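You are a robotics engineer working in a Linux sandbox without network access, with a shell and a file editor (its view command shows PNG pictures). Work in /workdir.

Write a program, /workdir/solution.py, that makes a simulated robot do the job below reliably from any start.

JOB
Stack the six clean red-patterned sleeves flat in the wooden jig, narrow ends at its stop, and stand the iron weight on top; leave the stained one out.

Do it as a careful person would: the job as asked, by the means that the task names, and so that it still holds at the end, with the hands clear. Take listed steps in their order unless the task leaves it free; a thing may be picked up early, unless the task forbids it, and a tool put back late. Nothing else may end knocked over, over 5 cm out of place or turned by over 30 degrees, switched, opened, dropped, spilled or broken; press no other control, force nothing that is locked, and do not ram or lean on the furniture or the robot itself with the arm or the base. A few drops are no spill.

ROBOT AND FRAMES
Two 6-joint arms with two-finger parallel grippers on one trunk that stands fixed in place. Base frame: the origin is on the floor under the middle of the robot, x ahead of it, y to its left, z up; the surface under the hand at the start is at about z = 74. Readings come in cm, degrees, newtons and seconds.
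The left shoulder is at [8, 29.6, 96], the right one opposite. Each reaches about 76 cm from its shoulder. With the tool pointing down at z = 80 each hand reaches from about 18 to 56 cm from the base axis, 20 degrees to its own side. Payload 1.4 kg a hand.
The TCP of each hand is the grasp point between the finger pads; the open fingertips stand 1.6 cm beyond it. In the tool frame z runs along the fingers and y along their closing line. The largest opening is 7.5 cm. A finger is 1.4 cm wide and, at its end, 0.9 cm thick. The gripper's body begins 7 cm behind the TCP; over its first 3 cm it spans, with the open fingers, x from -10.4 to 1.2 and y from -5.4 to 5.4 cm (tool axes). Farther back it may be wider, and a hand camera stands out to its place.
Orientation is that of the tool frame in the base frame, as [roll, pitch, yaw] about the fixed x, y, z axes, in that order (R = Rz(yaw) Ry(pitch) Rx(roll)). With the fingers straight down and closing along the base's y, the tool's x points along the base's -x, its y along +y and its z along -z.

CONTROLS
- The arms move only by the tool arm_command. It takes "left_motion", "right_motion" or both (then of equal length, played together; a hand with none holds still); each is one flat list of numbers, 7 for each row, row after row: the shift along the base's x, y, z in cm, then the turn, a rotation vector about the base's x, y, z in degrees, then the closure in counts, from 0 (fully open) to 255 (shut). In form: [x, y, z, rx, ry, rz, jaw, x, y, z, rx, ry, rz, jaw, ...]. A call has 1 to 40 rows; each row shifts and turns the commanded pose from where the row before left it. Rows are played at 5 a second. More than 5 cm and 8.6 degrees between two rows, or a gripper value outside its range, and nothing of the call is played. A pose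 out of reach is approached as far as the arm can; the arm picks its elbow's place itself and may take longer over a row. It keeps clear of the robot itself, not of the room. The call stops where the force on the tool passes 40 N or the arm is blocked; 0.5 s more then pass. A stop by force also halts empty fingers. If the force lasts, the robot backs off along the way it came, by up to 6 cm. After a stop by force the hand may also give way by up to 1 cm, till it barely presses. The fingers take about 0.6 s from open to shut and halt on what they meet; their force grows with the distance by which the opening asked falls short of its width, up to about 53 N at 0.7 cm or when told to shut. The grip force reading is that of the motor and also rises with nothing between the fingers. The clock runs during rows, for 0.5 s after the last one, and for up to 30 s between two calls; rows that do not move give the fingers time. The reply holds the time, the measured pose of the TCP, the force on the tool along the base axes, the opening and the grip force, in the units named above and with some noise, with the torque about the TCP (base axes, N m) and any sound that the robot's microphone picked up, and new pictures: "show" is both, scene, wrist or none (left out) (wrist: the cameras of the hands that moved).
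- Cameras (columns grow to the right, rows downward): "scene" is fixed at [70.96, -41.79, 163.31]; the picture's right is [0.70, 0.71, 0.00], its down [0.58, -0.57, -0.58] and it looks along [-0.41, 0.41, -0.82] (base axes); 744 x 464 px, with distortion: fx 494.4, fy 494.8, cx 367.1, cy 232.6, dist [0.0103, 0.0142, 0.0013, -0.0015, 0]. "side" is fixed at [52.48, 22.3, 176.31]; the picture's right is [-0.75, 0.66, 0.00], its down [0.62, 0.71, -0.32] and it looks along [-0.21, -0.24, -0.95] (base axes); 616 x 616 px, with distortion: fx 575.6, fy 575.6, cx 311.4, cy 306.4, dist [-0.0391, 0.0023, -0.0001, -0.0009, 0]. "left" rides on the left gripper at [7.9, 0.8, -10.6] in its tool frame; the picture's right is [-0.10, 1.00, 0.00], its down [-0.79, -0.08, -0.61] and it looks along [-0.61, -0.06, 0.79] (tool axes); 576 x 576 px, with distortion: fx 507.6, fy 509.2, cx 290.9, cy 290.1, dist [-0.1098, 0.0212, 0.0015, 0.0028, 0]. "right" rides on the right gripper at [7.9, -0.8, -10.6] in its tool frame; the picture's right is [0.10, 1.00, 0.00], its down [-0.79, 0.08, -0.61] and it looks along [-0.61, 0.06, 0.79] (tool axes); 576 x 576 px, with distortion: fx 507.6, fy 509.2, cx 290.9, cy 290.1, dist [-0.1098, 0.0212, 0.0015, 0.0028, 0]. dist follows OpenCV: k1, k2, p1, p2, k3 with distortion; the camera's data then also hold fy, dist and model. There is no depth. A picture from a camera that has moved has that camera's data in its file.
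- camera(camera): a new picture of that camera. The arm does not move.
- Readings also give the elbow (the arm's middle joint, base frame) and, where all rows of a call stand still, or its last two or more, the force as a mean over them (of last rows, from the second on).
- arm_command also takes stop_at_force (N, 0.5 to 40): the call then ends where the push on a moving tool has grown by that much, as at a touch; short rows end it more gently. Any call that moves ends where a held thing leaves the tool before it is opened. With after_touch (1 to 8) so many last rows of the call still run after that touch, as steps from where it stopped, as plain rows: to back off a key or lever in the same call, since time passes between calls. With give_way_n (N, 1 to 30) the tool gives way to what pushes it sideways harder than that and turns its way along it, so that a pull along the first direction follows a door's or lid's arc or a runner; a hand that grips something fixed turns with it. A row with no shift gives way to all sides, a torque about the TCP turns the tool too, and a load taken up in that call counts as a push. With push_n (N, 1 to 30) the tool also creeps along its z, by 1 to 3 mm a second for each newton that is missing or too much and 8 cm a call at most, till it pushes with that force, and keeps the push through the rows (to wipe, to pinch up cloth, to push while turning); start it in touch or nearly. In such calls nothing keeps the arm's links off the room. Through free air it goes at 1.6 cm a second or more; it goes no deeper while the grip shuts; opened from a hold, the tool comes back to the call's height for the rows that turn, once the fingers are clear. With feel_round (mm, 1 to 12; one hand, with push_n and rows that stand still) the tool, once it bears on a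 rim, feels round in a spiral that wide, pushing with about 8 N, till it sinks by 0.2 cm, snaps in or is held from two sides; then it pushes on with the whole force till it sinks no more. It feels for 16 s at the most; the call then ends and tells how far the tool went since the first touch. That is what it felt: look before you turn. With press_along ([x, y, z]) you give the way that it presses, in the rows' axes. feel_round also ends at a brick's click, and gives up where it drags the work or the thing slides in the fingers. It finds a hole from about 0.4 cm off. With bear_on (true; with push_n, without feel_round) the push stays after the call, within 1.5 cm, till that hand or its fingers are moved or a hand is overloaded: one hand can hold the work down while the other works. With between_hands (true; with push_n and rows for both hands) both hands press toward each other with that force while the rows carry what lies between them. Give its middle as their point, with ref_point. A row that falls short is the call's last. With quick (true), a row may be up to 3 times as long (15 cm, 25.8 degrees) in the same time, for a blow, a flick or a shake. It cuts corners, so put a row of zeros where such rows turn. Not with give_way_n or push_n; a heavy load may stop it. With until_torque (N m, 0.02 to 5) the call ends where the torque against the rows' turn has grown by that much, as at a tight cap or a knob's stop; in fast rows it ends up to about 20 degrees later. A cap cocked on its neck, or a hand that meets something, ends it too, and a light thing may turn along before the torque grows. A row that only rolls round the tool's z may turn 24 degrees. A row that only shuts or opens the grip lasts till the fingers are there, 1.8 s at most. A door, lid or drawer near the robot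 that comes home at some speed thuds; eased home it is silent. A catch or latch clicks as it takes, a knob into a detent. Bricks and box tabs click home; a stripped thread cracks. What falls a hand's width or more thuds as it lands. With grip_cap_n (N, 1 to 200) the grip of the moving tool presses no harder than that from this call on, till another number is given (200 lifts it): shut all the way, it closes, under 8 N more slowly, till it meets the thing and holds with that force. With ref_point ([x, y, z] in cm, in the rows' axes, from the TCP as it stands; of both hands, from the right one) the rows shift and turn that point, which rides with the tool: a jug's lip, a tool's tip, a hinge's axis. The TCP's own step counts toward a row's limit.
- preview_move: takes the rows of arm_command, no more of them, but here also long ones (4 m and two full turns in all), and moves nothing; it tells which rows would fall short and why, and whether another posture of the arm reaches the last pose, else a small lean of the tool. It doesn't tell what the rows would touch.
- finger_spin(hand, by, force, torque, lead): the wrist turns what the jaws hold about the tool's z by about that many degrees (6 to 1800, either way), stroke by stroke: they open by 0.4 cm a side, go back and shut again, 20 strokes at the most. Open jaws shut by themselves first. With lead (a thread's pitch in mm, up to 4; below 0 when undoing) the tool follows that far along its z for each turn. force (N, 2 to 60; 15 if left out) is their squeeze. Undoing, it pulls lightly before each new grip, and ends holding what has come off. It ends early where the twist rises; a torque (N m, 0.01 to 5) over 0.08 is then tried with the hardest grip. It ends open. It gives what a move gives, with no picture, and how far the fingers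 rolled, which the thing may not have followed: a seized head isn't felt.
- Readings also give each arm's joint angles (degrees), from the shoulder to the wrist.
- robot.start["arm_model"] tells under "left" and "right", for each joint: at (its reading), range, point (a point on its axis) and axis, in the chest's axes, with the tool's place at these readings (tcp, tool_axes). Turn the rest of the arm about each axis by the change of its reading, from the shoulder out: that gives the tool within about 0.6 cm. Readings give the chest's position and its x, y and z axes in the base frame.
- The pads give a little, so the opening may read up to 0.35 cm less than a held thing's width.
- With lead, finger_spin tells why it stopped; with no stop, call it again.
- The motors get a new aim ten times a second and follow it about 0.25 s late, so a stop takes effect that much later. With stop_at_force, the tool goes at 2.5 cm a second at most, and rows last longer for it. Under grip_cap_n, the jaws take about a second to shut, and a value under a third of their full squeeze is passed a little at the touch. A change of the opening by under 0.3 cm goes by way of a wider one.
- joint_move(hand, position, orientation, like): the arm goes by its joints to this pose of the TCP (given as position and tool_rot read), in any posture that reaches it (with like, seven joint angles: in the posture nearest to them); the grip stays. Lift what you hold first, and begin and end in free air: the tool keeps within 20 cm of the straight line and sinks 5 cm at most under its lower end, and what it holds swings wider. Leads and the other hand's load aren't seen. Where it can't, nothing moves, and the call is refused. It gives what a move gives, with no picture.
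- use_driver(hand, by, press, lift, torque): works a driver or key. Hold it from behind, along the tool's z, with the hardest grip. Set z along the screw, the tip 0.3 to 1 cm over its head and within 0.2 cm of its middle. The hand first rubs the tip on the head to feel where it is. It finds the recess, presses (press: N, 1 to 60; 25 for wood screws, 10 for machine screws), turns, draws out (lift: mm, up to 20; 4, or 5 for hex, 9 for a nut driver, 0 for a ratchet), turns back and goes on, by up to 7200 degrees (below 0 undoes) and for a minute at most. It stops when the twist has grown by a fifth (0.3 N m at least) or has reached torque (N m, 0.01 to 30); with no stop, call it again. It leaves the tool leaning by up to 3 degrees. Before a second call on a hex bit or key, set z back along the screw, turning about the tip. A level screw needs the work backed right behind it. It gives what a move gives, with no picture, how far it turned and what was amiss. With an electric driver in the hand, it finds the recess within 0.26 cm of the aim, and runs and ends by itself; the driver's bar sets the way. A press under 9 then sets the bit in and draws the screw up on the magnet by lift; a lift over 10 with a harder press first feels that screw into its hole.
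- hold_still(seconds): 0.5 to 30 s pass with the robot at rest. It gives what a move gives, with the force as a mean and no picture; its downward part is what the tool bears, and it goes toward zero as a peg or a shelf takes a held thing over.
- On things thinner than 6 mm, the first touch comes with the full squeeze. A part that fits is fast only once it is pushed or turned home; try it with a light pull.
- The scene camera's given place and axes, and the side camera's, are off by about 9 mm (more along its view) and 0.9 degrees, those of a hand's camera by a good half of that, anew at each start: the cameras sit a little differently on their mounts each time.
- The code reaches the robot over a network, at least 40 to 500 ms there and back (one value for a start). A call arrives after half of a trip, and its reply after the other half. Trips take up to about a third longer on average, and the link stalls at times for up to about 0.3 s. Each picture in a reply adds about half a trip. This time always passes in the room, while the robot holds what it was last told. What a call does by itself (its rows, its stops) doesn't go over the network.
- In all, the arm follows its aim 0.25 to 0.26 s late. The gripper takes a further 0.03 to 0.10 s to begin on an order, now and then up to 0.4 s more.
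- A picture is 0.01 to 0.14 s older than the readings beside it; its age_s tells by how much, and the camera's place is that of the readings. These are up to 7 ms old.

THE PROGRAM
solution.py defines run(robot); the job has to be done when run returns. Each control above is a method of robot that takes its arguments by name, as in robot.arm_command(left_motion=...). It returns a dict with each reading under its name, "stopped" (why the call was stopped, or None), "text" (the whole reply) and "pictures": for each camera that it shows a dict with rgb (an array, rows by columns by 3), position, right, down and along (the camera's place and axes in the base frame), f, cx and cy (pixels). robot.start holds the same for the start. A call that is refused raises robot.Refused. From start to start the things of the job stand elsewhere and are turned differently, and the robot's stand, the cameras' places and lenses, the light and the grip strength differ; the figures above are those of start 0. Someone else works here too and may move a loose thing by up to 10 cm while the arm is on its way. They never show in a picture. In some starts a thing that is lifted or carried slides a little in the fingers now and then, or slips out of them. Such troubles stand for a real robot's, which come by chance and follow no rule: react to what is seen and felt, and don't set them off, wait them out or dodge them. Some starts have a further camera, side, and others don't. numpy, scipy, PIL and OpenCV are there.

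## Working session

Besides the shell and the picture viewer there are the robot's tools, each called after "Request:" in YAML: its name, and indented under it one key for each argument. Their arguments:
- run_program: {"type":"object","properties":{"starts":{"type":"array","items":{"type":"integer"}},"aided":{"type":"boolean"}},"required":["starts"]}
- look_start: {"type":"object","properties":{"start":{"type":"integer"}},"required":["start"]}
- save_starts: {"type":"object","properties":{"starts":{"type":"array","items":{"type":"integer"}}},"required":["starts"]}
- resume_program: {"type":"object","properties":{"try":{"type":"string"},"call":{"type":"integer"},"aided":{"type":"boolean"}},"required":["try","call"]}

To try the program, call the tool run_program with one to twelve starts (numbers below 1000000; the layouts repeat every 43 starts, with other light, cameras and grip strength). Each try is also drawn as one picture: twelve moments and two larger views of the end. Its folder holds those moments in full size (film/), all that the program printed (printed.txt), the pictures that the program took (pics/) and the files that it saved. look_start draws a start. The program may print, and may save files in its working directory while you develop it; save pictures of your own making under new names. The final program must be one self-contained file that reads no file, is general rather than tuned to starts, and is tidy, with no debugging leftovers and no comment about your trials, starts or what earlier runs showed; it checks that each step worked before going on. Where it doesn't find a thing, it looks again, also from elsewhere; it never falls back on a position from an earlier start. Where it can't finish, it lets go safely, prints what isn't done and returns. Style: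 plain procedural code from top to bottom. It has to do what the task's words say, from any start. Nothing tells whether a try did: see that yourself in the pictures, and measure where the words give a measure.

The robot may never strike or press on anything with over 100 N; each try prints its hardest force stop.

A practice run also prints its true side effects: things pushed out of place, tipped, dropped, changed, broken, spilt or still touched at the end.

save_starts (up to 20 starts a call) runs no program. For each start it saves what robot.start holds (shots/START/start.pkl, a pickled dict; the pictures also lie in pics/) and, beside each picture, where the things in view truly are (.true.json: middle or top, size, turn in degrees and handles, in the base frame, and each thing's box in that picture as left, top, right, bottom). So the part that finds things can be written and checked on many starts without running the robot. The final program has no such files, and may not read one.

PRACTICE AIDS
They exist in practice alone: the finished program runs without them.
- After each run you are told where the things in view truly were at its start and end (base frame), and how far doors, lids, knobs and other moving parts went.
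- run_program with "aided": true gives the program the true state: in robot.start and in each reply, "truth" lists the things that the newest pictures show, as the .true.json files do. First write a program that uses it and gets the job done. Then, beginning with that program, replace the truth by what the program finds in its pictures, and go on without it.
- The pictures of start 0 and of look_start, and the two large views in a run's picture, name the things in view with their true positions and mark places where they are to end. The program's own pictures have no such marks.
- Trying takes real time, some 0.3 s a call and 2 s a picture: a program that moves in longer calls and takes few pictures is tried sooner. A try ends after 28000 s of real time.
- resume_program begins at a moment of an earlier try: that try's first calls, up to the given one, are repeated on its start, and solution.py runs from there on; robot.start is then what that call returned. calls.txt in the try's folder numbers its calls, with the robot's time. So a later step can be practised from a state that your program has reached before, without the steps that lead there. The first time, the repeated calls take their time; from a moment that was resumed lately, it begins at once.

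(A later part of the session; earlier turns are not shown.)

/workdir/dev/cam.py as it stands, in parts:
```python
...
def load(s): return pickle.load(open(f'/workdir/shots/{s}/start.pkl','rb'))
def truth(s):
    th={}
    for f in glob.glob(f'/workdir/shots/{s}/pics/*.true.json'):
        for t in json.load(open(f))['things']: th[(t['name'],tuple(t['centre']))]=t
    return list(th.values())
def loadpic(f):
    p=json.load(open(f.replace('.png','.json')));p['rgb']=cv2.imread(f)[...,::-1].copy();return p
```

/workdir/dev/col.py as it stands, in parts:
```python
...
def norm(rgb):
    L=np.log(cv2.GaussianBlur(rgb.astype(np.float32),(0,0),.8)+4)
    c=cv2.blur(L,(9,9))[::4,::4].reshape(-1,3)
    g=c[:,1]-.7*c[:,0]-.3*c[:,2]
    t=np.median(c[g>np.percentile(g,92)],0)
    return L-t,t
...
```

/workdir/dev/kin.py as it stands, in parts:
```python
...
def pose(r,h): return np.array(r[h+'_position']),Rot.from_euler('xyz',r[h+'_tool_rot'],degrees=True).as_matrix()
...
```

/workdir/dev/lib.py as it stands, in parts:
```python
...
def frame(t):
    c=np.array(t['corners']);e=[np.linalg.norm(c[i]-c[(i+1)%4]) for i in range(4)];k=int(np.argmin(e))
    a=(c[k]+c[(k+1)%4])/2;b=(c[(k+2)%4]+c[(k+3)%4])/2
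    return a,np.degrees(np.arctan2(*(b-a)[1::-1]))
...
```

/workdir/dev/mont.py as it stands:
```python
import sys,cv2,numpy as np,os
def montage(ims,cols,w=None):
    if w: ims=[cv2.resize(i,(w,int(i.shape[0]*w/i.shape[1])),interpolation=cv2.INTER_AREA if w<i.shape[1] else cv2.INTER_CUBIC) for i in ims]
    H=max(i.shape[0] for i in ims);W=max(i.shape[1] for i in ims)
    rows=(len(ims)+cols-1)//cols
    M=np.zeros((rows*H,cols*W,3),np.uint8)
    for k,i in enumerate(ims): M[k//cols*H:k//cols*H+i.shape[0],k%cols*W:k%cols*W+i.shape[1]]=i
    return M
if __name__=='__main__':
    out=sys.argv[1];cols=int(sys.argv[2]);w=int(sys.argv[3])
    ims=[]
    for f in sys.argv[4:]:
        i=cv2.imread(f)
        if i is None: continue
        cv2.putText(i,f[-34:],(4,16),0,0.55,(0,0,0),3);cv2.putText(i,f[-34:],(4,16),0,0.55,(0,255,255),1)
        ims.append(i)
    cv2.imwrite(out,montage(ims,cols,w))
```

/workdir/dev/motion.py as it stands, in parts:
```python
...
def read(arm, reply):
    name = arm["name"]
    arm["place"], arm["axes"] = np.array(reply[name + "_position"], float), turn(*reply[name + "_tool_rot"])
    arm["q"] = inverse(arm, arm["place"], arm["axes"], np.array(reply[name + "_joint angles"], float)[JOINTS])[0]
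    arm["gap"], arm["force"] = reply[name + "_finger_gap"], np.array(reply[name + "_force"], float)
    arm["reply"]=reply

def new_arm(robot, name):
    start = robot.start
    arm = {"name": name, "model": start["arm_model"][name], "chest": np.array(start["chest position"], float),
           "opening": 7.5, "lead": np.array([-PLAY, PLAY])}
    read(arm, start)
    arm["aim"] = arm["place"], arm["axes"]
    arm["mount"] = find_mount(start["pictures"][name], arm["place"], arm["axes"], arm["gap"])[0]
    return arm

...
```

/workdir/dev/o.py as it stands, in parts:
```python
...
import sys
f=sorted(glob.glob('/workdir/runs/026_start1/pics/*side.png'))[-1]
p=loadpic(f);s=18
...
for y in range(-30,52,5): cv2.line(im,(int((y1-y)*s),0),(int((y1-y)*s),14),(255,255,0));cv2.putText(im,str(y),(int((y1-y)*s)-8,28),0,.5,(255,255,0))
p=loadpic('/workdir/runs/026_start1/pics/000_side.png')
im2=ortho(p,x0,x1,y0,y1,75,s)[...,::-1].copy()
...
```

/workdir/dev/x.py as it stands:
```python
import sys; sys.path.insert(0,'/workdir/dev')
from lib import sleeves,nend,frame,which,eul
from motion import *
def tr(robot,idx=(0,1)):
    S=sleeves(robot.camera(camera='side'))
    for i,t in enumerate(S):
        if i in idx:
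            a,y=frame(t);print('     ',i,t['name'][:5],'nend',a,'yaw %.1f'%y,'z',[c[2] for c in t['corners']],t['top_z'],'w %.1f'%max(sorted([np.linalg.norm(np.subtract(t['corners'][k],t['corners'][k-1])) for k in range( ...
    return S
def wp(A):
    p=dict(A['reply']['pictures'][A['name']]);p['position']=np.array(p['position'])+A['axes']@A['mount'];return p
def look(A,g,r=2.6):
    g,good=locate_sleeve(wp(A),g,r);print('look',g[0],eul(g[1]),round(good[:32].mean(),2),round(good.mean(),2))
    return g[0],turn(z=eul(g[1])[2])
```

View /workdir/dev/a.png

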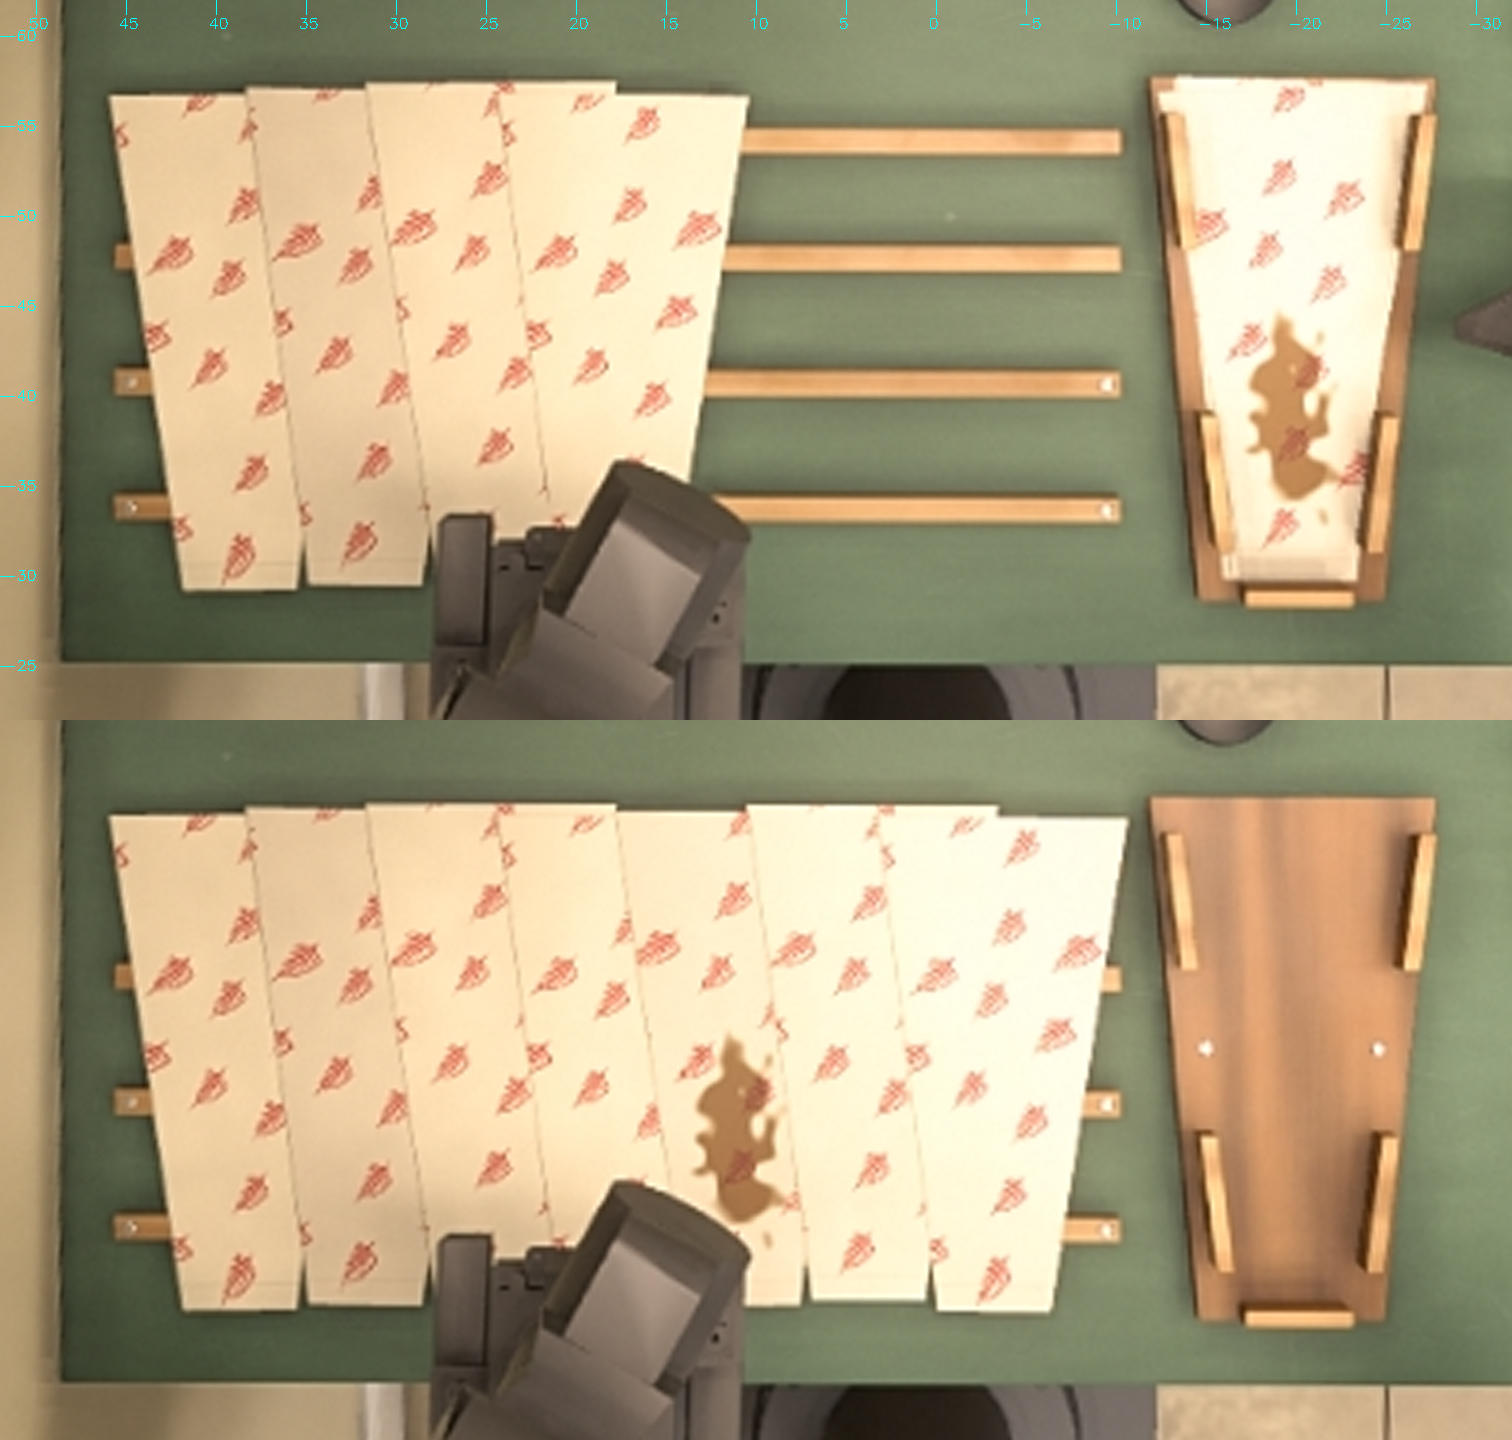

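```bash
cd /workdir
cat > dev/p1.py <<'E'
import itertools

import cv2
import numpy as np
from scipy.ndimage import gaussian_filter1d, map_coordinates
from scipy.optimize import least_squares
from scipy.spatial.transform import Rotation

# Lengths are in cm and angles in degrees. A flat pose is (x, y, yaw).
TABLE, WOOD, PAPER, DARK = range(4)
TOP = 74.0
DECK = TOP + 1.0
DOWN = np.diag([-1.0, 1.0, -1.0])


# ---------------------------------------------------------------- geometry

def turn(x=0.0, y=0.0, z=0.0):
    return Rotation.from_euler("xyz", [x, y, z], degrees=True).as_matrix()


def spin(vector):
    return Rotation.from_rotvec(vector, degrees=True).as_matrix()


def rotvec(axes):
    return Rotation.from_matrix(axes).as_rotvec(degrees=True)


def unit(v):
    return v / np.maximum(np.linalg.norm(v, axis=-1, keepdims=True), 1e-9)


def ramp(value, low, high):
    return np.clip((value - low) / (high - low), 0, 1)


def span(half, step):
    return np.arange(-round(half / step), round(half / step) + 1) * step


def outof(pose, points):
    """Points given in a flat pose's frame, in the frame around it."""
    return np.asarray(points, float) @ turn(z=pose[2]).T + [pose[0], pose[1], 0]


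def into(pose, points):
    return (np.asarray(points, float) - [pose[0], pose[1], 0]) @ turn(z=pose[2])


def solid(pose, x, right, left, low, high, kind):
    """A prism between two x, with the y of its right and left sides at each of them."""
    corners = [(x[0], right[0], 0), (x[1], right[1], 0), (x[1], left[1], 0), (x[0], left[0], 0)]
    return {"corners": outof(pose, corners), "low": low, "high": high, "kind": kind}


DIM = dict(bx0=-1.1, bx1=28.4, bw0=5.2, bw1=8.0, bh=1.1, sx=-0.9, sw=3.0, fh=3.1, f0=3.37, fs=0.121, ft=0.9, fa=2.2, fb=9.7, fc=18.6, fd=26.2,
           r1=4.1, r2=11.0, r3=17.9, r4=24.4, rw=0.65, ry0=9.5, ry1=65.3, rh=1.0, sx0=-0.35, sx1=27.15, sw0=3.15, sw1=6.95)


def fixtures(jig):
    """The jig's board, stop and four fences, then the rails; the origin is the middle of the stop's inner face."""
    D = DIM
    parts = [solid(jig, (D["bx0"], D["bx1"]), (-D["bw0"], -D["bw1"]), (D["bw0"], D["bw1"]), TOP, TOP + D["bh"], WOOD),
             solid(jig, (D["sx"], 0), (-D["sw"],) * 2, (D["sw"],) * 2, DECK, TOP + D["fh"], WOOD)]
    for x in np.array([(D["fa"], D["fb"]), (D["fc"], D["fd"])]):
        inner = D["f0"] + D["fs"] * x
        parts += [solid(jig, x, inner, inner + D["ft"], DECK, TOP + D["fh"], WOOD), solid(jig, x, -inner - D["ft"], -inner, DECK, TOP + D["fh"], WOOD)]
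    return parts + [solid(jig, (D[x] - D["rw"], D[x] + D["rw"]), (D["ry0"],) * 2, (D["ry1"],) * 2, TOP, TOP + D["rh"], WOOD) for x in ("r1", "r2", "r3", "r4")]


def sleeve(pose, height=DECK + 0.05):
    """A sleeve; its origin is the middle of its narrow end."""
    D = DIM
    return solid(pose, (D["sx0"], D["sx1"]), (-D["sw0"], -D["sw1"]), (D["sw0"], D["sw1"]), height - 0.02, height, PAPER)


def first_hit(origin, rays, solids):
    """For each ray the index of the solid that it meets first, or -1."""
    nearest, index = np.full(len(rays), np.inf), np.full(len(rays), -1)
    for k, part in enumerate(solids):
        corners = part["corners"]
        normals = np.vstack([np.cross(np.roll(corners, -1, 0) - corners, [0, 0, 1]), [0, 0, 1], [0, 0, -1]])
        room = np.r_[(normals[:4] * corners).sum(1), part["high"], -part["low"]] - normals @ origin
        rate = rays @ normals.T + 1e-12
        enter = np.where(rate < 0, room / rate, 0).max(1)
        hit = (enter < np.where(rate > 0, room / rate, np.inf).min(1)) & (enter < nearest)
        nearest[hit], index[hit] = enter[hit], k
    return index


# ---------------------------------------------------------------- pictures

def materials(rgb):
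    """How much each pixel looks like table, wood, paper or dark metal, with the table as the reference colour."""
    smooth = cv2.GaussianBlur(rgb.astype(np.float32), (0, 0), 0.8)
    level = np.log(smooth + 4)
    spots = cv2.blur(level, (9, 9))[::4, ::4].reshape(-1, 3)
    greenness = spots @ [-0.7, 1, -0.3]
    r, g, b = np.moveaxis(level - np.median(spots[greenness > np.percentile(greenness, 92)], 0), 2, 0)
    table = ramp(r - g, 0.22, 0.08) * ramp(b - g, 0.25, 0.15) * ramp(smooth[..., 0], 235, 205)
    wood = ramp(r - g, 0.15, 0.4) * ramp(b - g, 0.02, -0.1)
    rest = (1 - table) * (1 - wood)
    return np.array([table, wood, rest * ramp(r, 0.2, 0.7), rest * ramp(r, -0.1, -0.4)], np.float32)


def new_view(picture):
    return {"lens": picture, "maps": materials(picture["rgb"]), "place": np.array(picture["position"], float),
            "axes": np.array([picture["right"], picture["down"], picture["along"]], float).T}


def project(view, points):
    lens = view["lens"]
    c = (points - view["place"]) @ view["axes"]
    x, y = (np.clip(c[..., k] / np.maximum(c[..., 2], 0.5), -1.5, 1.5) for k in (0, 1))
    k1, k2, p1, p2, k3 = lens.get("dist", np.zeros(5))
    r = x * x + y * y
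    gain = 1 + r * (k1 + r * (k2 + r * k3))
    u = x * gain + 2 * p1 * x * y + p2 * (r + 2 * x * x)
    v = y * gain + 2 * p2 * x * y + p1 * (r + 2 * y * y)
    return np.stack([lens["cx"] + lens["f"] * u, lens["cy"] + lens.get("fy", lens["f"]) * v], -1)


def sample(image, uv, outside=0.0):
    return map_coordinates(image, [uv[..., 1], uv[..., 0]], order=1, cval=outside)


def sample_kinds(maps, kinds, uv):
    values = np.zeros(uv.shape[:-1])
    for kind in np.unique(kinds):
        values[kinds == kind] = sample(maps[kind], uv[kinds == kind])
    return values


def outline(view, solids, wanted, spacing=0.5):
    """Points on the wanted solids' edges where the view should show two materials meeting."""
    points, tangents, owners = [], [], []
    for k in wanted:
        part = solids[k]
        for a, b in zip(part["corners"], np.roll(part["corners"], -1, 0)):
            count = int(np.linalg.norm(b - a) / spacing) + 1
            for z in [part["high"]] + [part["low"]] * (part["kind"] == WOOD):
                points += list(a + np.outer((np.arange(count) + 0.5) / count, b - a) + [0, 0, z])
                tangents += [b - a] * count
                owners += [k] * count
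    points, owners = np.array(points), np.array(owners)
    rays = unit(points - view["place"])
    across = unit(np.cross(rays, tangents))
    hits = np.array([first_hit(view["place"], rays + side * 0.002 * across, solids) for side in (-1, 1)])
    kinds = np.array([part["kind"] for part in solids] + [TABLE])[hits]
    keep = (kinds[0] != kinds[1]) & (hits == owners).any(0) & (rays @ view["axes"][:, 2] > 0.55)
    normals = unit(project(view, points + 0.02 * across) - project(view, points))
    return {"points": points[keep], "normals": normals[keep], "kinds": kinds.T[keep], "owners": owners[keep]}


def agreement(maps, edges, uv, gap):
    """How well the pixels uv (points by tries by 2) have the edges' two materials on their two sides."""
    step = gap * edges["normals"][:, None]
    return sample_kinds(maps, edges["kinds"][:, 0], uv - step) * sample_kinds(maps, edges["kinds"][:, 1], uv + step)


def search(view, edges, pose, grids, gap):
    """The flat pose on a grid around this one at which the edges agree best with the view."""
    maps = [cv2.GaussianBlur(m, (0, 0), gap / 2) for m in view["maps"]]
    local, best = into(pose, edges["points"]), (-1, pose)
    for dy, dyaw in itertools.product(*grids[1:]):
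        tries = pose + np.array([(dx, dy, dyaw) for dx in grids[0]])
        uv = project(view, outof((0, tries[0, 1], tries[0, 2]), local)[:, None] + tries * [1, 0, 0])
        score = agreement(maps, edges, uv, gap).sum(0)
        if score.max() > best[0]:
            best = score.max(), tries[score.argmax()]
    return best[1]


def nearest_edges(view, edges, uv, reach):
    """How far along its normal each edge shows in the view, and how clearly."""
    width = int(3 + reach / 4)
    steps = np.arange(-reach - width, reach + width + 1)
    line = uv[:, None] + steps[:, None] * edges["normals"][:, None]
    before, after = (cv2.blur(sample_kinds(view["maps"], edges["kinds"][:, k], line), (width, 1), anchor=(a, 0))
                     for k, a in ((0, width - 1), (1, 0)))
    steps = steps[width:-width]
    clear = (before * after)[:, width:-width]
    k = np.clip((clear * (1 - 0.3 * (steps / reach) ** 2)).argmax(1), 1, len(steps) - 2)
    a, b, c = (clear[np.arange(len(k)), k + j] for j in (-1, 0, 1))
    return steps[k] + 0.5 * np.clip((a - c) / (a - 2 * b + c - 1e-9), -1, 1), b


def shifted(view, pivot, change):
    rotation = spin(change[3:6])
    return dict(view, place=rotation @ (view["place"] - pivot) + pivot + change[:3], axes=rotation @ view["axes"])
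E
cat > dev/t1.py <<'E'
from p1 import *
import p1,cam,glob,sys,time
from mont import montage
np.set_printoptions(precision=2,suppress=True,linewidth=170)
def draw(view,edges,good=None):
    im=view['lens']['rgb'][...,::-1].copy()
    for k,(u,v) in enumerate(project(view,edges['points'])):
        if abs(u)<2000 and abs(v)<2000: cv2.circle(im,(int(u*8),int(v*8)),12,(255,0,0) if good is None or good[k] else (0,0,255),-1,cv2.LINE_AA,3)
    return im
def fit(view,solids,wanted,pivot,sigma,reaches,x=None):
    x=np.zeros(6) if x is None else x
    for reach in reaches:
        v=shifted(view,pivot,x);e=outline(v,solids,wanted);uv=project(v,e['points'])
        off,cl=nearest_edges(v,e,uv,reach);ok=cl>.3
        f=least_squares(lambda x:np.r_[((project(shifted(view,pivot,x),e['points'][ok])-uv[ok])*e['normals'][ok]).sum(1)-off[ok],x/sigma*2],x,loss='cauchy',f_scale=.25*reach+.3,max_nfev=10)
        x=f.x
    good=np.zeros(len(uv),bool);good[ok]=np.abs(f.fun[:-6])<2
    return x,e,good,ok
if __name__=='__main__':
    ims=[]
    for s in range(30):
        v=new_view(cam.load(s)['pictures']['scene']);t=time.time()
        j=np.array([25.,-17,0])
        S=fixtures(j)+[sleeve(j+[-.2,16.45+7.05*k,0]) for k in range(7)]
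        e=outline(v,S,range(len(S)),1.5)
        j=search(v,e,j,[span(15,1),span(20,1),span(12,4)],3)
        S=fixtures(j)+[sleeve(j+[-.2,16.45+7.05*k,0]) for k in range(7)]
        e=outline(v,S,range(len(S)),1.)
        j=search(v,e,j,[span(1,.25),span(1,.25),span(3,.5)],1.5)
        S=fixtures(j)+[sleeve(j+[-.2,16.45+7.05*k,0]) for k in range(7)]
        piv=outof(j,[14,10,75])
        x,e,good,ok=fit(v,S,range(len(S)),piv,np.array([1,1,.5,.7,.7,1]),(4,3))
        T=sorted([t for t in cam.truth(s) if 'sleeve' in t['name']],key=lambda t:t['centre'][1])[0]
        n=np.mean(T['corners'][:2],0)
        print(s,j,j[:2]-n[:2],x,good.mean().round(2),'%.1fs'%(time.time()-t))
        if s<12: ims.append(draw(shifted(v,piv,x),e,good)[100:,150:650])
    cv2.imwrite('a.png',montage(ims,4))
E
cd dev; python3 t1.py
```

```text
0 [ 25.5 -20.5   0. ] [  0.8 -17.5] [-0.65  0.45 -1.42 -0.16  0.46  0.42] 0.53 1.1s
1 [ 29.   -20.25   1.  ] [ -0.7  -17.25] [-0.    0.06 -0.08 -0.48 -0.68 -0.18] 0.57 1.3s
2 [ 18.25 -21.     0.  ] [ -1.45 -13.  ] [-0.71  2.87 -2.84 -0.46  0.34  0.19] 0.5 0.6s
3 [ 20.75 -14.25  -0.5 ] [  1.05 -16.25] [-0.66  0.67 -1.99 -0.52  2.14  0.49] 0.56 0.7s
4 [23.   -9.25 -2.  ] [ -1.7  -16.25] [-0.14 -0.34  0.23  0.63  2.05  1.07] 0.36 0.8s
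5 [ 31.5  -24.75  -1.5 ] [  1.8  -16.75] [-0.35  0.31 -0.08  1.01  1.03  1.17] 0.46 0.9s
6 [ 25.75 -19.5   -1.  ] [  1.05 -16.5 ] [-0.44  0.65 -1.35  0.47  1.57  0.85] 0.6 0.7s
7 [ 27. -18.   0.] [ -2.7 -15. ] [-0.14  0.53 -1.18 -0.53 -0.44  0.13] 0.57 0.8s
8 [ 19.5  -20.25  -1.  ] [ -0.2  -17.25] [-0.2   0.38 -0.12  2.41  1.59  0.18] 0.36 0.7s
9 [ 30.25 -15.5    0.5 ] [  0.55 -17.5 ] [ 0.33 -0.16  0.43  0.15  0.92 -0.13] 0.66 1.2s
10 [ 28.5  -24.25   0.  ] [ -1.2  -16.25] [-0.05  0.09 -0.3  -0.08  0.21  0.16] 0.56 0.7s
11 [ 29.   -20.25  -1.5 ] [ -0.7  -17.25] [-0.25  0.46 -0.26  1.35  0.95  0.57] 0.55 1.4s
12 [ 20.   -24.25   0.5 ] [  0.3  -16.25] [-0.58  0.47 -1.63 -1.03  0.15  0.47] 0.55 0.9s
13 [28. -7.  0.] [ -1.7 -14. ] [-0.57  1.02 -1.16 -0.14  0.1   0.42] 0.45 0.8s
14 [ 24.75 -13.75  -1.  ] [  0.05 -15.75] [-0.77  1.42 -1.95  1.15  1.45  1.03] 0.59 0.9s
15 [16.5 -9.   0.5] [ -3.2 -16. ] [-0.28  0.37 -0.81 -0.43 -1.07  0.35] 0.67 1.1s
16 [ 18.   -17.25  -1.  ] [ -1.7  -14.25] [-0.51  0.41 -1.26  0.32  0.96  0.79] 0.53 1.2s
17 [ 28.75 -24.5   -0.5 ] [ -0.95 -16.5 ] [-0.15  0.13 -0.21  0.27  0.7   0.46] 0.59 1.0s
18 [ 29.25 -22.75   0.  ] [ -0.45 -14.75] [-0.62  0.56 -1.23 -0.75  0.11  0.8 ] 0.56 1.3s
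19 [ 23.5 -25.    0. ] [ -1.2 -17. ] [-0.19  0.24 -0.54  0.94  0.5  -0.1 ] 0.61 1.2s
20 [ 20.5 -19.    0. ] [  0.8 -16. ] [-0.49  0.45 -1.08 -0.33  0.74  0.46] 0.54 0.9s
21 [ 25.25 -22.5   -0.5 ] [  0.55 -14.5 ] [-0.73  1.05 -2.26 -0.15  2.16  0.51] 0.55 1.2s
22 [ 25.5 -10.5  -1. ] [  0.8 -17.5] [-0.19  0.15 -0.01  1.29  2.17  0.63] 0.46 1.2s
23 [ 28.5 -22.5  -0.5] [ -1.2 -14.5] [-0.45  0.83 -2.19 -0.29  1.42  0.32] 0.5 1.2s
24 [ 25.   -24.75  -1.5 ] [  0.3  -16.75] [-0.07 -0.37  0.82  0.74  2.65  1.32] 0.39 1.4s
25 [ 29.25 -14.25  -0.5 ] [ -0.45 -16.25] [-0.09  0.07  0.01  0.14  2.28  0.64] 0.59 1.2s
26 [ 27.25 -19.25   1.  ] [ -2.45 -16.25] [-0.13  1.28 -1.78 -0.19 -0.72 -0.27] 0.5 0.9s
27 [ 30.   -19.25  -0.5 ] [  0.3  -16.25] [ 0.19 -0.38  0.71  0.41  1.29  0.26] 0.66 1.4s
28 [ 23.75 -25.25   0.5 ] [ -0.95 -17.25] [ 0.17  0.41 -0.54  0.35  0.21  0.05] 0.41 1.3s
29 [ 18.25 -26.5    0.  ] [ -1.45 -18.5 ] [-0.61  0.65 -1.59  0.43  0.06  0.38] 0.56 1.0s
```

View /workdir/dev/a.png

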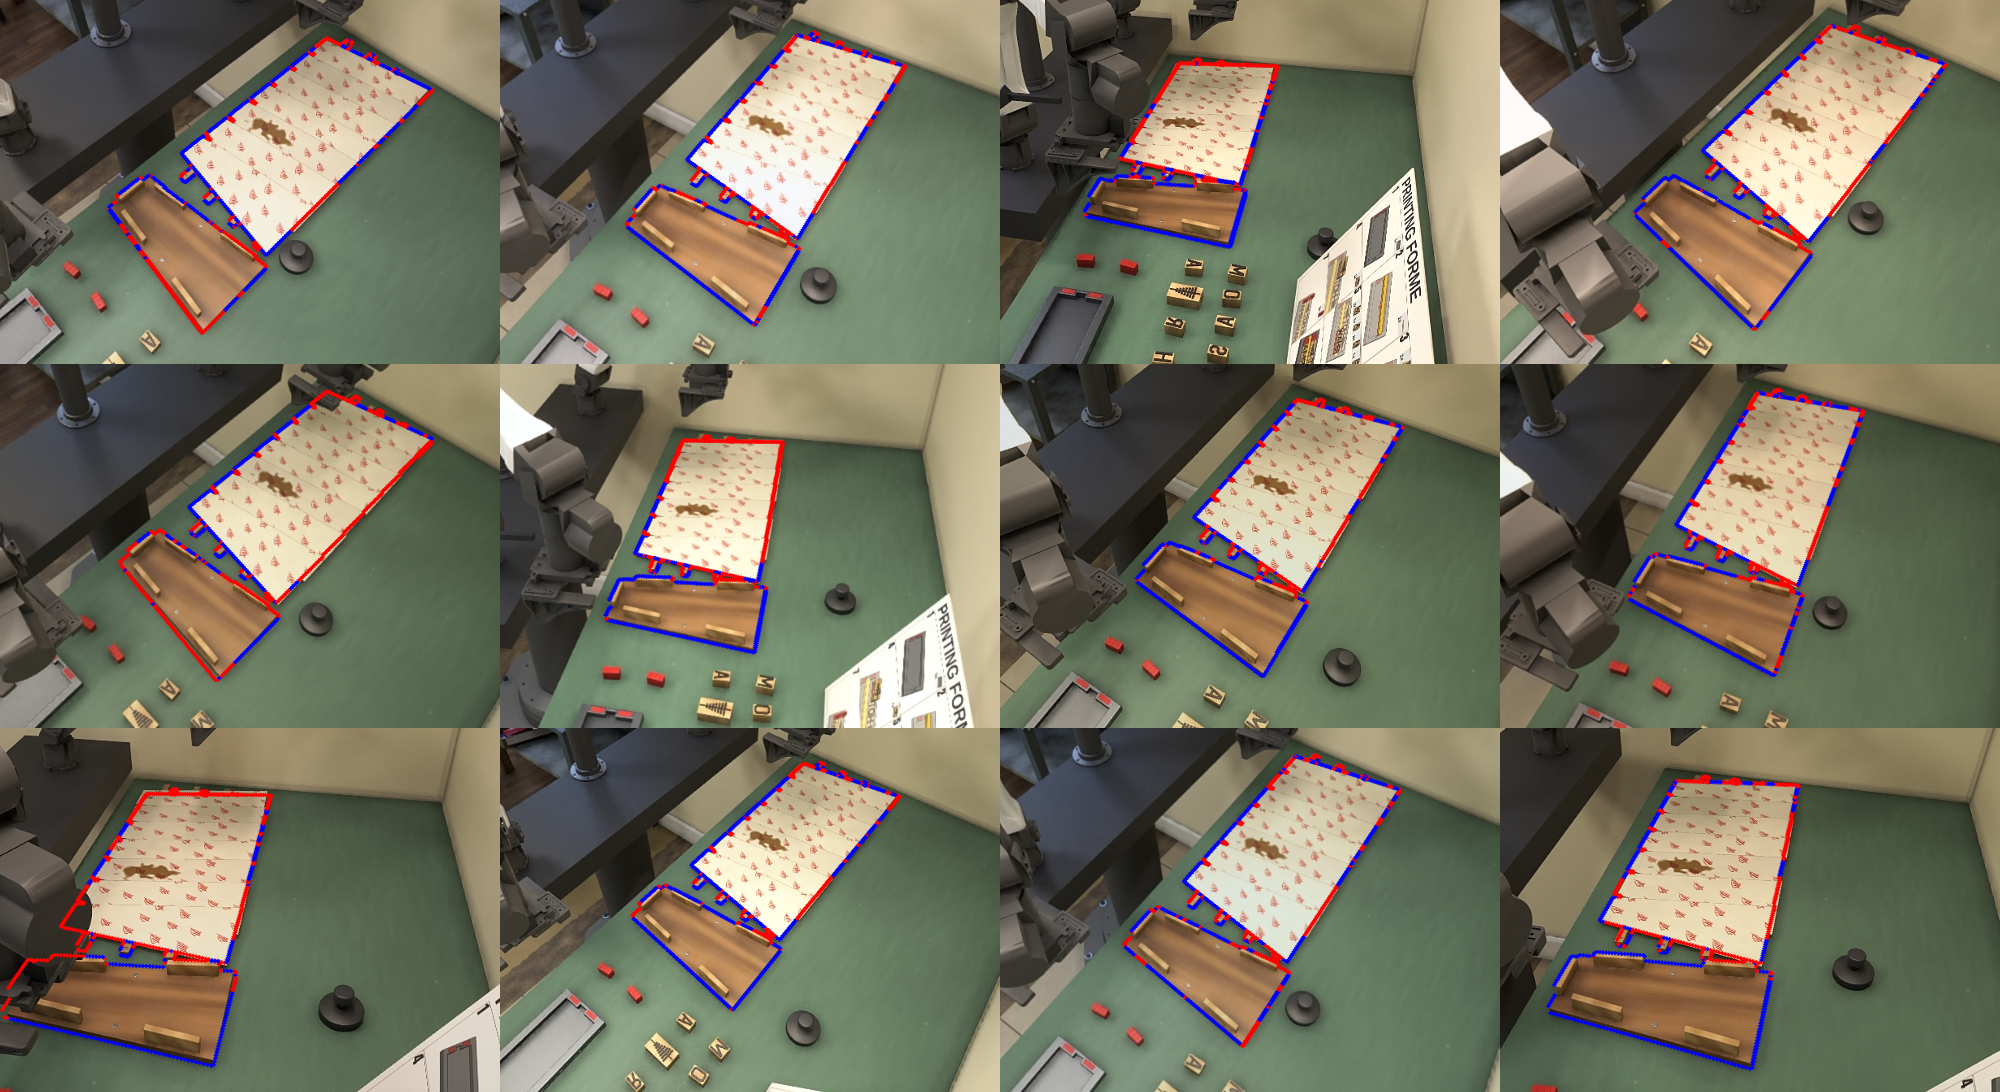

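```bash
cd /workdir/dev; cat > t2.py <<'E'
from t1 import *
import json,lib,pickle
from core import find_mount
D='/workdir/runs/025_start1/pics/'
J=np.array([30.2,-19.65,0])
T=sorted([t for t in cam.truth(1) if 'sleeve' in t['name']],key=lambda t:t['centre'][1])
poses=[]
for t in T:
    c=np.array(t['corners']);a,y=lib.frame(t);ctr=np.array(t['centre'])
    poses.append(np.r_[a[:2],y])
print(np.array(poses))
st=cam.load(1)
pics=[('000_side',0),('001_right',0),('002_right',0),('024_right',1),('026_right',1),('027_right',1),('029_right',1),('030_right',1),('054_right',2),('055_right',2),('057_right',2),('082_right',3),('083_right',3)]
pics+=[(sorted(glob.glob(D+'*side.png'))[-1].split('/')[-1][:-4],3)]
def world(n,J):
    S=fixtures(J)+[sleeve(p,75.1-.005*k) for k,p in enumerate(poses[n:])]
    w=list(range(len(S) if n==0 else 10))
    if n: S.append(sleeve(J+[.5,0,0],75.3))
    return S,w
V=[];ims=[]
for f,n in pics:
    v=new_view(cam.loadpic(D+f+'.png'));S,w=world(n,J)
    piv=v['place']+v['axes'][:,2]*(14 if 'right' in f else 100)
    e=outline(v,S,w,1.);j=search(v,e,J,[span(3,.3),span(3,.3),span(4,2)],8 if 'right' in f else 2)
    x=np.r_[outof(J,into(j,piv))-piv,0,0,J[2]-j[2]]
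    x,e,good,ok=fit(v,S,w,piv,np.array([2,2,2,4,4,4.]),(30,20,12,8,5,4) if 'right' in f else (5,4,3),x)
    print(f,x,good.sum(),ok.sum(),len(ok));V.append([v,piv,x,n])
names=list(DIM)
for it in range(3):
    obs=[]
    for v,piv,x,n in V:
        S,w=world(n,J);u=shifted(v,piv,x);e=outline(u,S,w,.3);uv=project(u,e['points']);off,cl=nearest_edges(u,e,uv,5)
        ok=(cl>.4)&((e['kinds']==TABLE).any(1)|(n==0))
        P=e['points'][ok];o=e['owners'][ok];par=[]
        for p,k in zip(P,o):
            c=S[k]['corners'];d=np.roll(c,-1,0)-c;s=((p-c)*d).sum(1)/(d*d).sum(1);i=np.argmin(np.linalg.norm((c+s[:,None]*d-p)[:,:2],axis=1))
            par.append((k,i,s[i],abs(p[2]-S[k]['high'])<1e-6))
        obs.append((np.array(par),uv[ok]+off[ok,None]*e['normals'][ok],e['normals'][ok]))
    d0=np.array([DIM[k] for k in names]) if it==0 else d0
    def res(z):
        DIM.update(zip(names,z[:len(names)]));Jz=z[len(names):len(names)+3];X=z[len(names)+3:].reshape(-1,6);r=[(z[:len(names)]-d0)/.3,(Jz-J0)/[.5,.5,.2]]
        r.append([(DIM['rh']-1)*100,(DIM['sx0']+DIM['sx1']-26.8)*100,(DIM['bx0']+1.1)*100])
        for (v,piv,_,n),x,(par,tgt,nr) in zip(V,X,obs):
            S,_=world(n,Jz);C=np.array([s['corners'] for s in S]);Z=np.array([[s['low'],s['high']] for s in S])
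            k,i,h=par[:,0].astype(int),par[:,1].astype(int),par[:,3].astype(int);s=par[:,2:3]
            P=C[k,i]*(1-s)+C[k,(i+1)%4]*s;P[:,2]=Z[k,h]
            r+=[((project(shifted(v,piv,x),P)-tgt)*nr).sum(1),x/[2,2,2,4,4,4]]
        return np.concatenate(r)
    J0=np.array([30.2,-19.65,0])
    z=least_squares(res,np.r_[[DIM[k] for k in names],J,np.ravel([a[2] for a in V])],loss='soft_l1',f_scale=1,max_nfev=12)
    print('rms',np.median(abs(z.fun)));z=z.x;res(z);J=z[len(names):len(names)+3]
    for a,x in zip(V,z[len(names)+3:].reshape(-1,6)): a[2]=x
    print({k:round(float(v),2) for k,v in DIM.items()},J)
for (v,piv,x,n),(f,_) in zip(V,pics):
    S,w=world(n,J);x,e,good,ok=fit(v,S,w,piv,np.array([2,2,2,4,4,4.]),(4,),x);print(f,x,good.sum(),ok.sum(),len(ok))
    ims.append(draw(shifted(v,piv,x),e,good))
cv2.imwrite('a.png',montage(ims,5,400))
E
time python3 t2.py
```

```text
[[29.7  -3.   -0.64]
 [30.3   4.   -0.21]
 [30.   11.    0.64]
 [29.7  18.   -0.43]
 [30.3  25.    0.21]
 [30.   32.   -0.64]
 [29.7  39.    0.64]]
000_side [ 0.25  0.39  0.25 -0.57  0.18  0.21] 232 242 749
001_right [ 1.08 -0.38  0.13 -1.27 -0.71  0.18] 125 139 564
002_right [ 1.   -0.18 -0.37 -1.21 -1.87 -0.16] 94 99 361
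024_right [ 0.93  0.11 -1.27 -0.49 -1.34  0.99] 101 103 347
026_right [ 0.9  -0.16 -1.28 -0.96 -1.71  0.97] 158 168 432
027_right [ 1.11 -0.56 -1.08  0.46 -2.18  0.58] 183 204 464
029_right [ 1.11  0.08 -0.9  -1.14 -3.54 -0.72] 112 112 321
030_right [ 1.12 -0.03 -0.59 -1.18 -3.19 -0.86] 52 52 233
054_right [ 0.98 -0.21 -1.14 -1.19 -1.54  1.18] 222 229 550
055_right [ 1.06 -0.34 -1.01 -0.44 -2.55  0.4 ] 256 277 607
057_right [ 1.08 -0.01 -0.9  -0.62 -3.69 -0.56] 110 110 371
082_right [ 0.95 -0.23 -1.08 -1.32 -1.58  1.26] 282 285 663
083_right [ 1.07 -0.3  -0.99 -0.6  -2.53  0.4 ] 268 289 722
081_side [ 0.3  -0.99 -1.87  3.54  2.27 -0.68] 186 188 1051
rms 0.22936452122700235
{'bx0': -1.11, 'bx1': 27.99, 'bw0': 5.25, 'bw1': 7.97, 'bh': 1.12, 'sx': -0.92, 'sw': 3.0, 'fh': 3.23, 'f0': 3.34, 'fs': 0.12, 'ft': 0.99, 'fa': 2.18, 'fb': 9.68, 'fc': 18.6, 'fd': 26.05, 'r1': 3.99, 'r2': 10.98, 'r3': 17.98, 'r4': 24.51, 'rw': 0.72, 'ry0': 9.52, 'ry1': 65.31, 'rh': 0.91, 'sx0': -0.37, 'sx1': 27.17, 'sw0': 3.12, 'sw1': 7.04} [ 30.24 -19.56  -0.02]
rms 0.13672103354064968
{'bx0': -1.1, 'bx1': 28.53, 'bw0': 5.33, 'bw1': 8.13, 'bh': 1.13, 'sx': -0.92, 'sw': 3.0, 'fh': 3.35, 'f0': 3.38, 'fs': 0.12, 'ft': 1.05, 'fa': 2.28, 'fb': 9.86, 'fc': 18.59, 'fd': 26.5, 'r1': 4.07, 'r2': 11.16, 'r3': 18.24, 'r4': 24.79, 'rw': 0.74, 'ry0': 9.67, 'ry1': 65.73, 'rh': 0.93, 'sx0': -0.38, 'sx1': 27.18, 'sw0': 3.09, 'sw1': 7.13} [ 29.8  -19.62   0.05]
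rms 0.13079358853164014
{'bx0': -1.1, 'bx1': 28.38, 'bw0': 5.33, 'bw1': 8.11, 'bh': 1.12, 'sx': -1.19, 'sw': 2.99, 'fh': 3.32, 'f0': 3.41, 'fs': 0.12, 'ft': 1.02, 'fa': 2.26, 'fb': 9.86, 'fc': 18.58, 'fd': 26.41, 'r1': 4.06, 'r2': 11.14, 'r3': 18.19, 'r4': 24.71, 'rw': 0.74, 'ry0': 9.66, 'ry1': 65.75, 'rh': 0.91, 'sx0': -0.37, 'sx1': 27.17, 'sw0': 3.08, 'sw1': 7.09} [ 29.93 -19.63   0.18]
000_side [ 0.12  0.44  0.45 -0.85 -0.66  0.26] 380 381 772
001_right [ 0.71 -0.13 -0.04 -1.36 -1.71  0.04] 149 149 586
002_right [ 0.67 -0.03 -0.18 -1.22 -1.85 -0.1 ] 111 111 371
024_right [ 0.62 -0.21 -0.64 -1.34 -1.35  1.16] 104 110 345
026_right [ 0.61 -0.51 -0.29 -2.09 -1.25  1.36] 167 181 420
027_right [ 0.78 -0.37 -0.3  -1.03 -2.37  0.94] 220 224 479
029_right [ 0.69 -0.    0.28 -0.4  -1.22 -0.13] 113 114 321
030_right [ 0.61  0.24 -0.06 -0.99 -1.4  -0.48] 53 54 231
054_right [ 0.63 -0.5  -0.32 -2.   -1.23  1.34] 227 235 535
055_right [ 0.76 -0.33 -0.3  -1.08 -2.42  0.83] 265 278 597
057_right [ 0.63  0.41  0.08 -0.72 -1.84 -0.39] 117 117 374
082_right [ 0.61 -0.51 -0.41 -1.81 -1.2   1.37] 283 290 652
083_right [ 0.78 -0.31 -0.29 -1.14 -2.38  0.88] 277 286 709
081_side [ 0.45  0.02  0.08  0.79  1.58 -0.  ] 436 439 1167
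real	0m55.165s
user	0m57.105s
sys	0m1.074s
```

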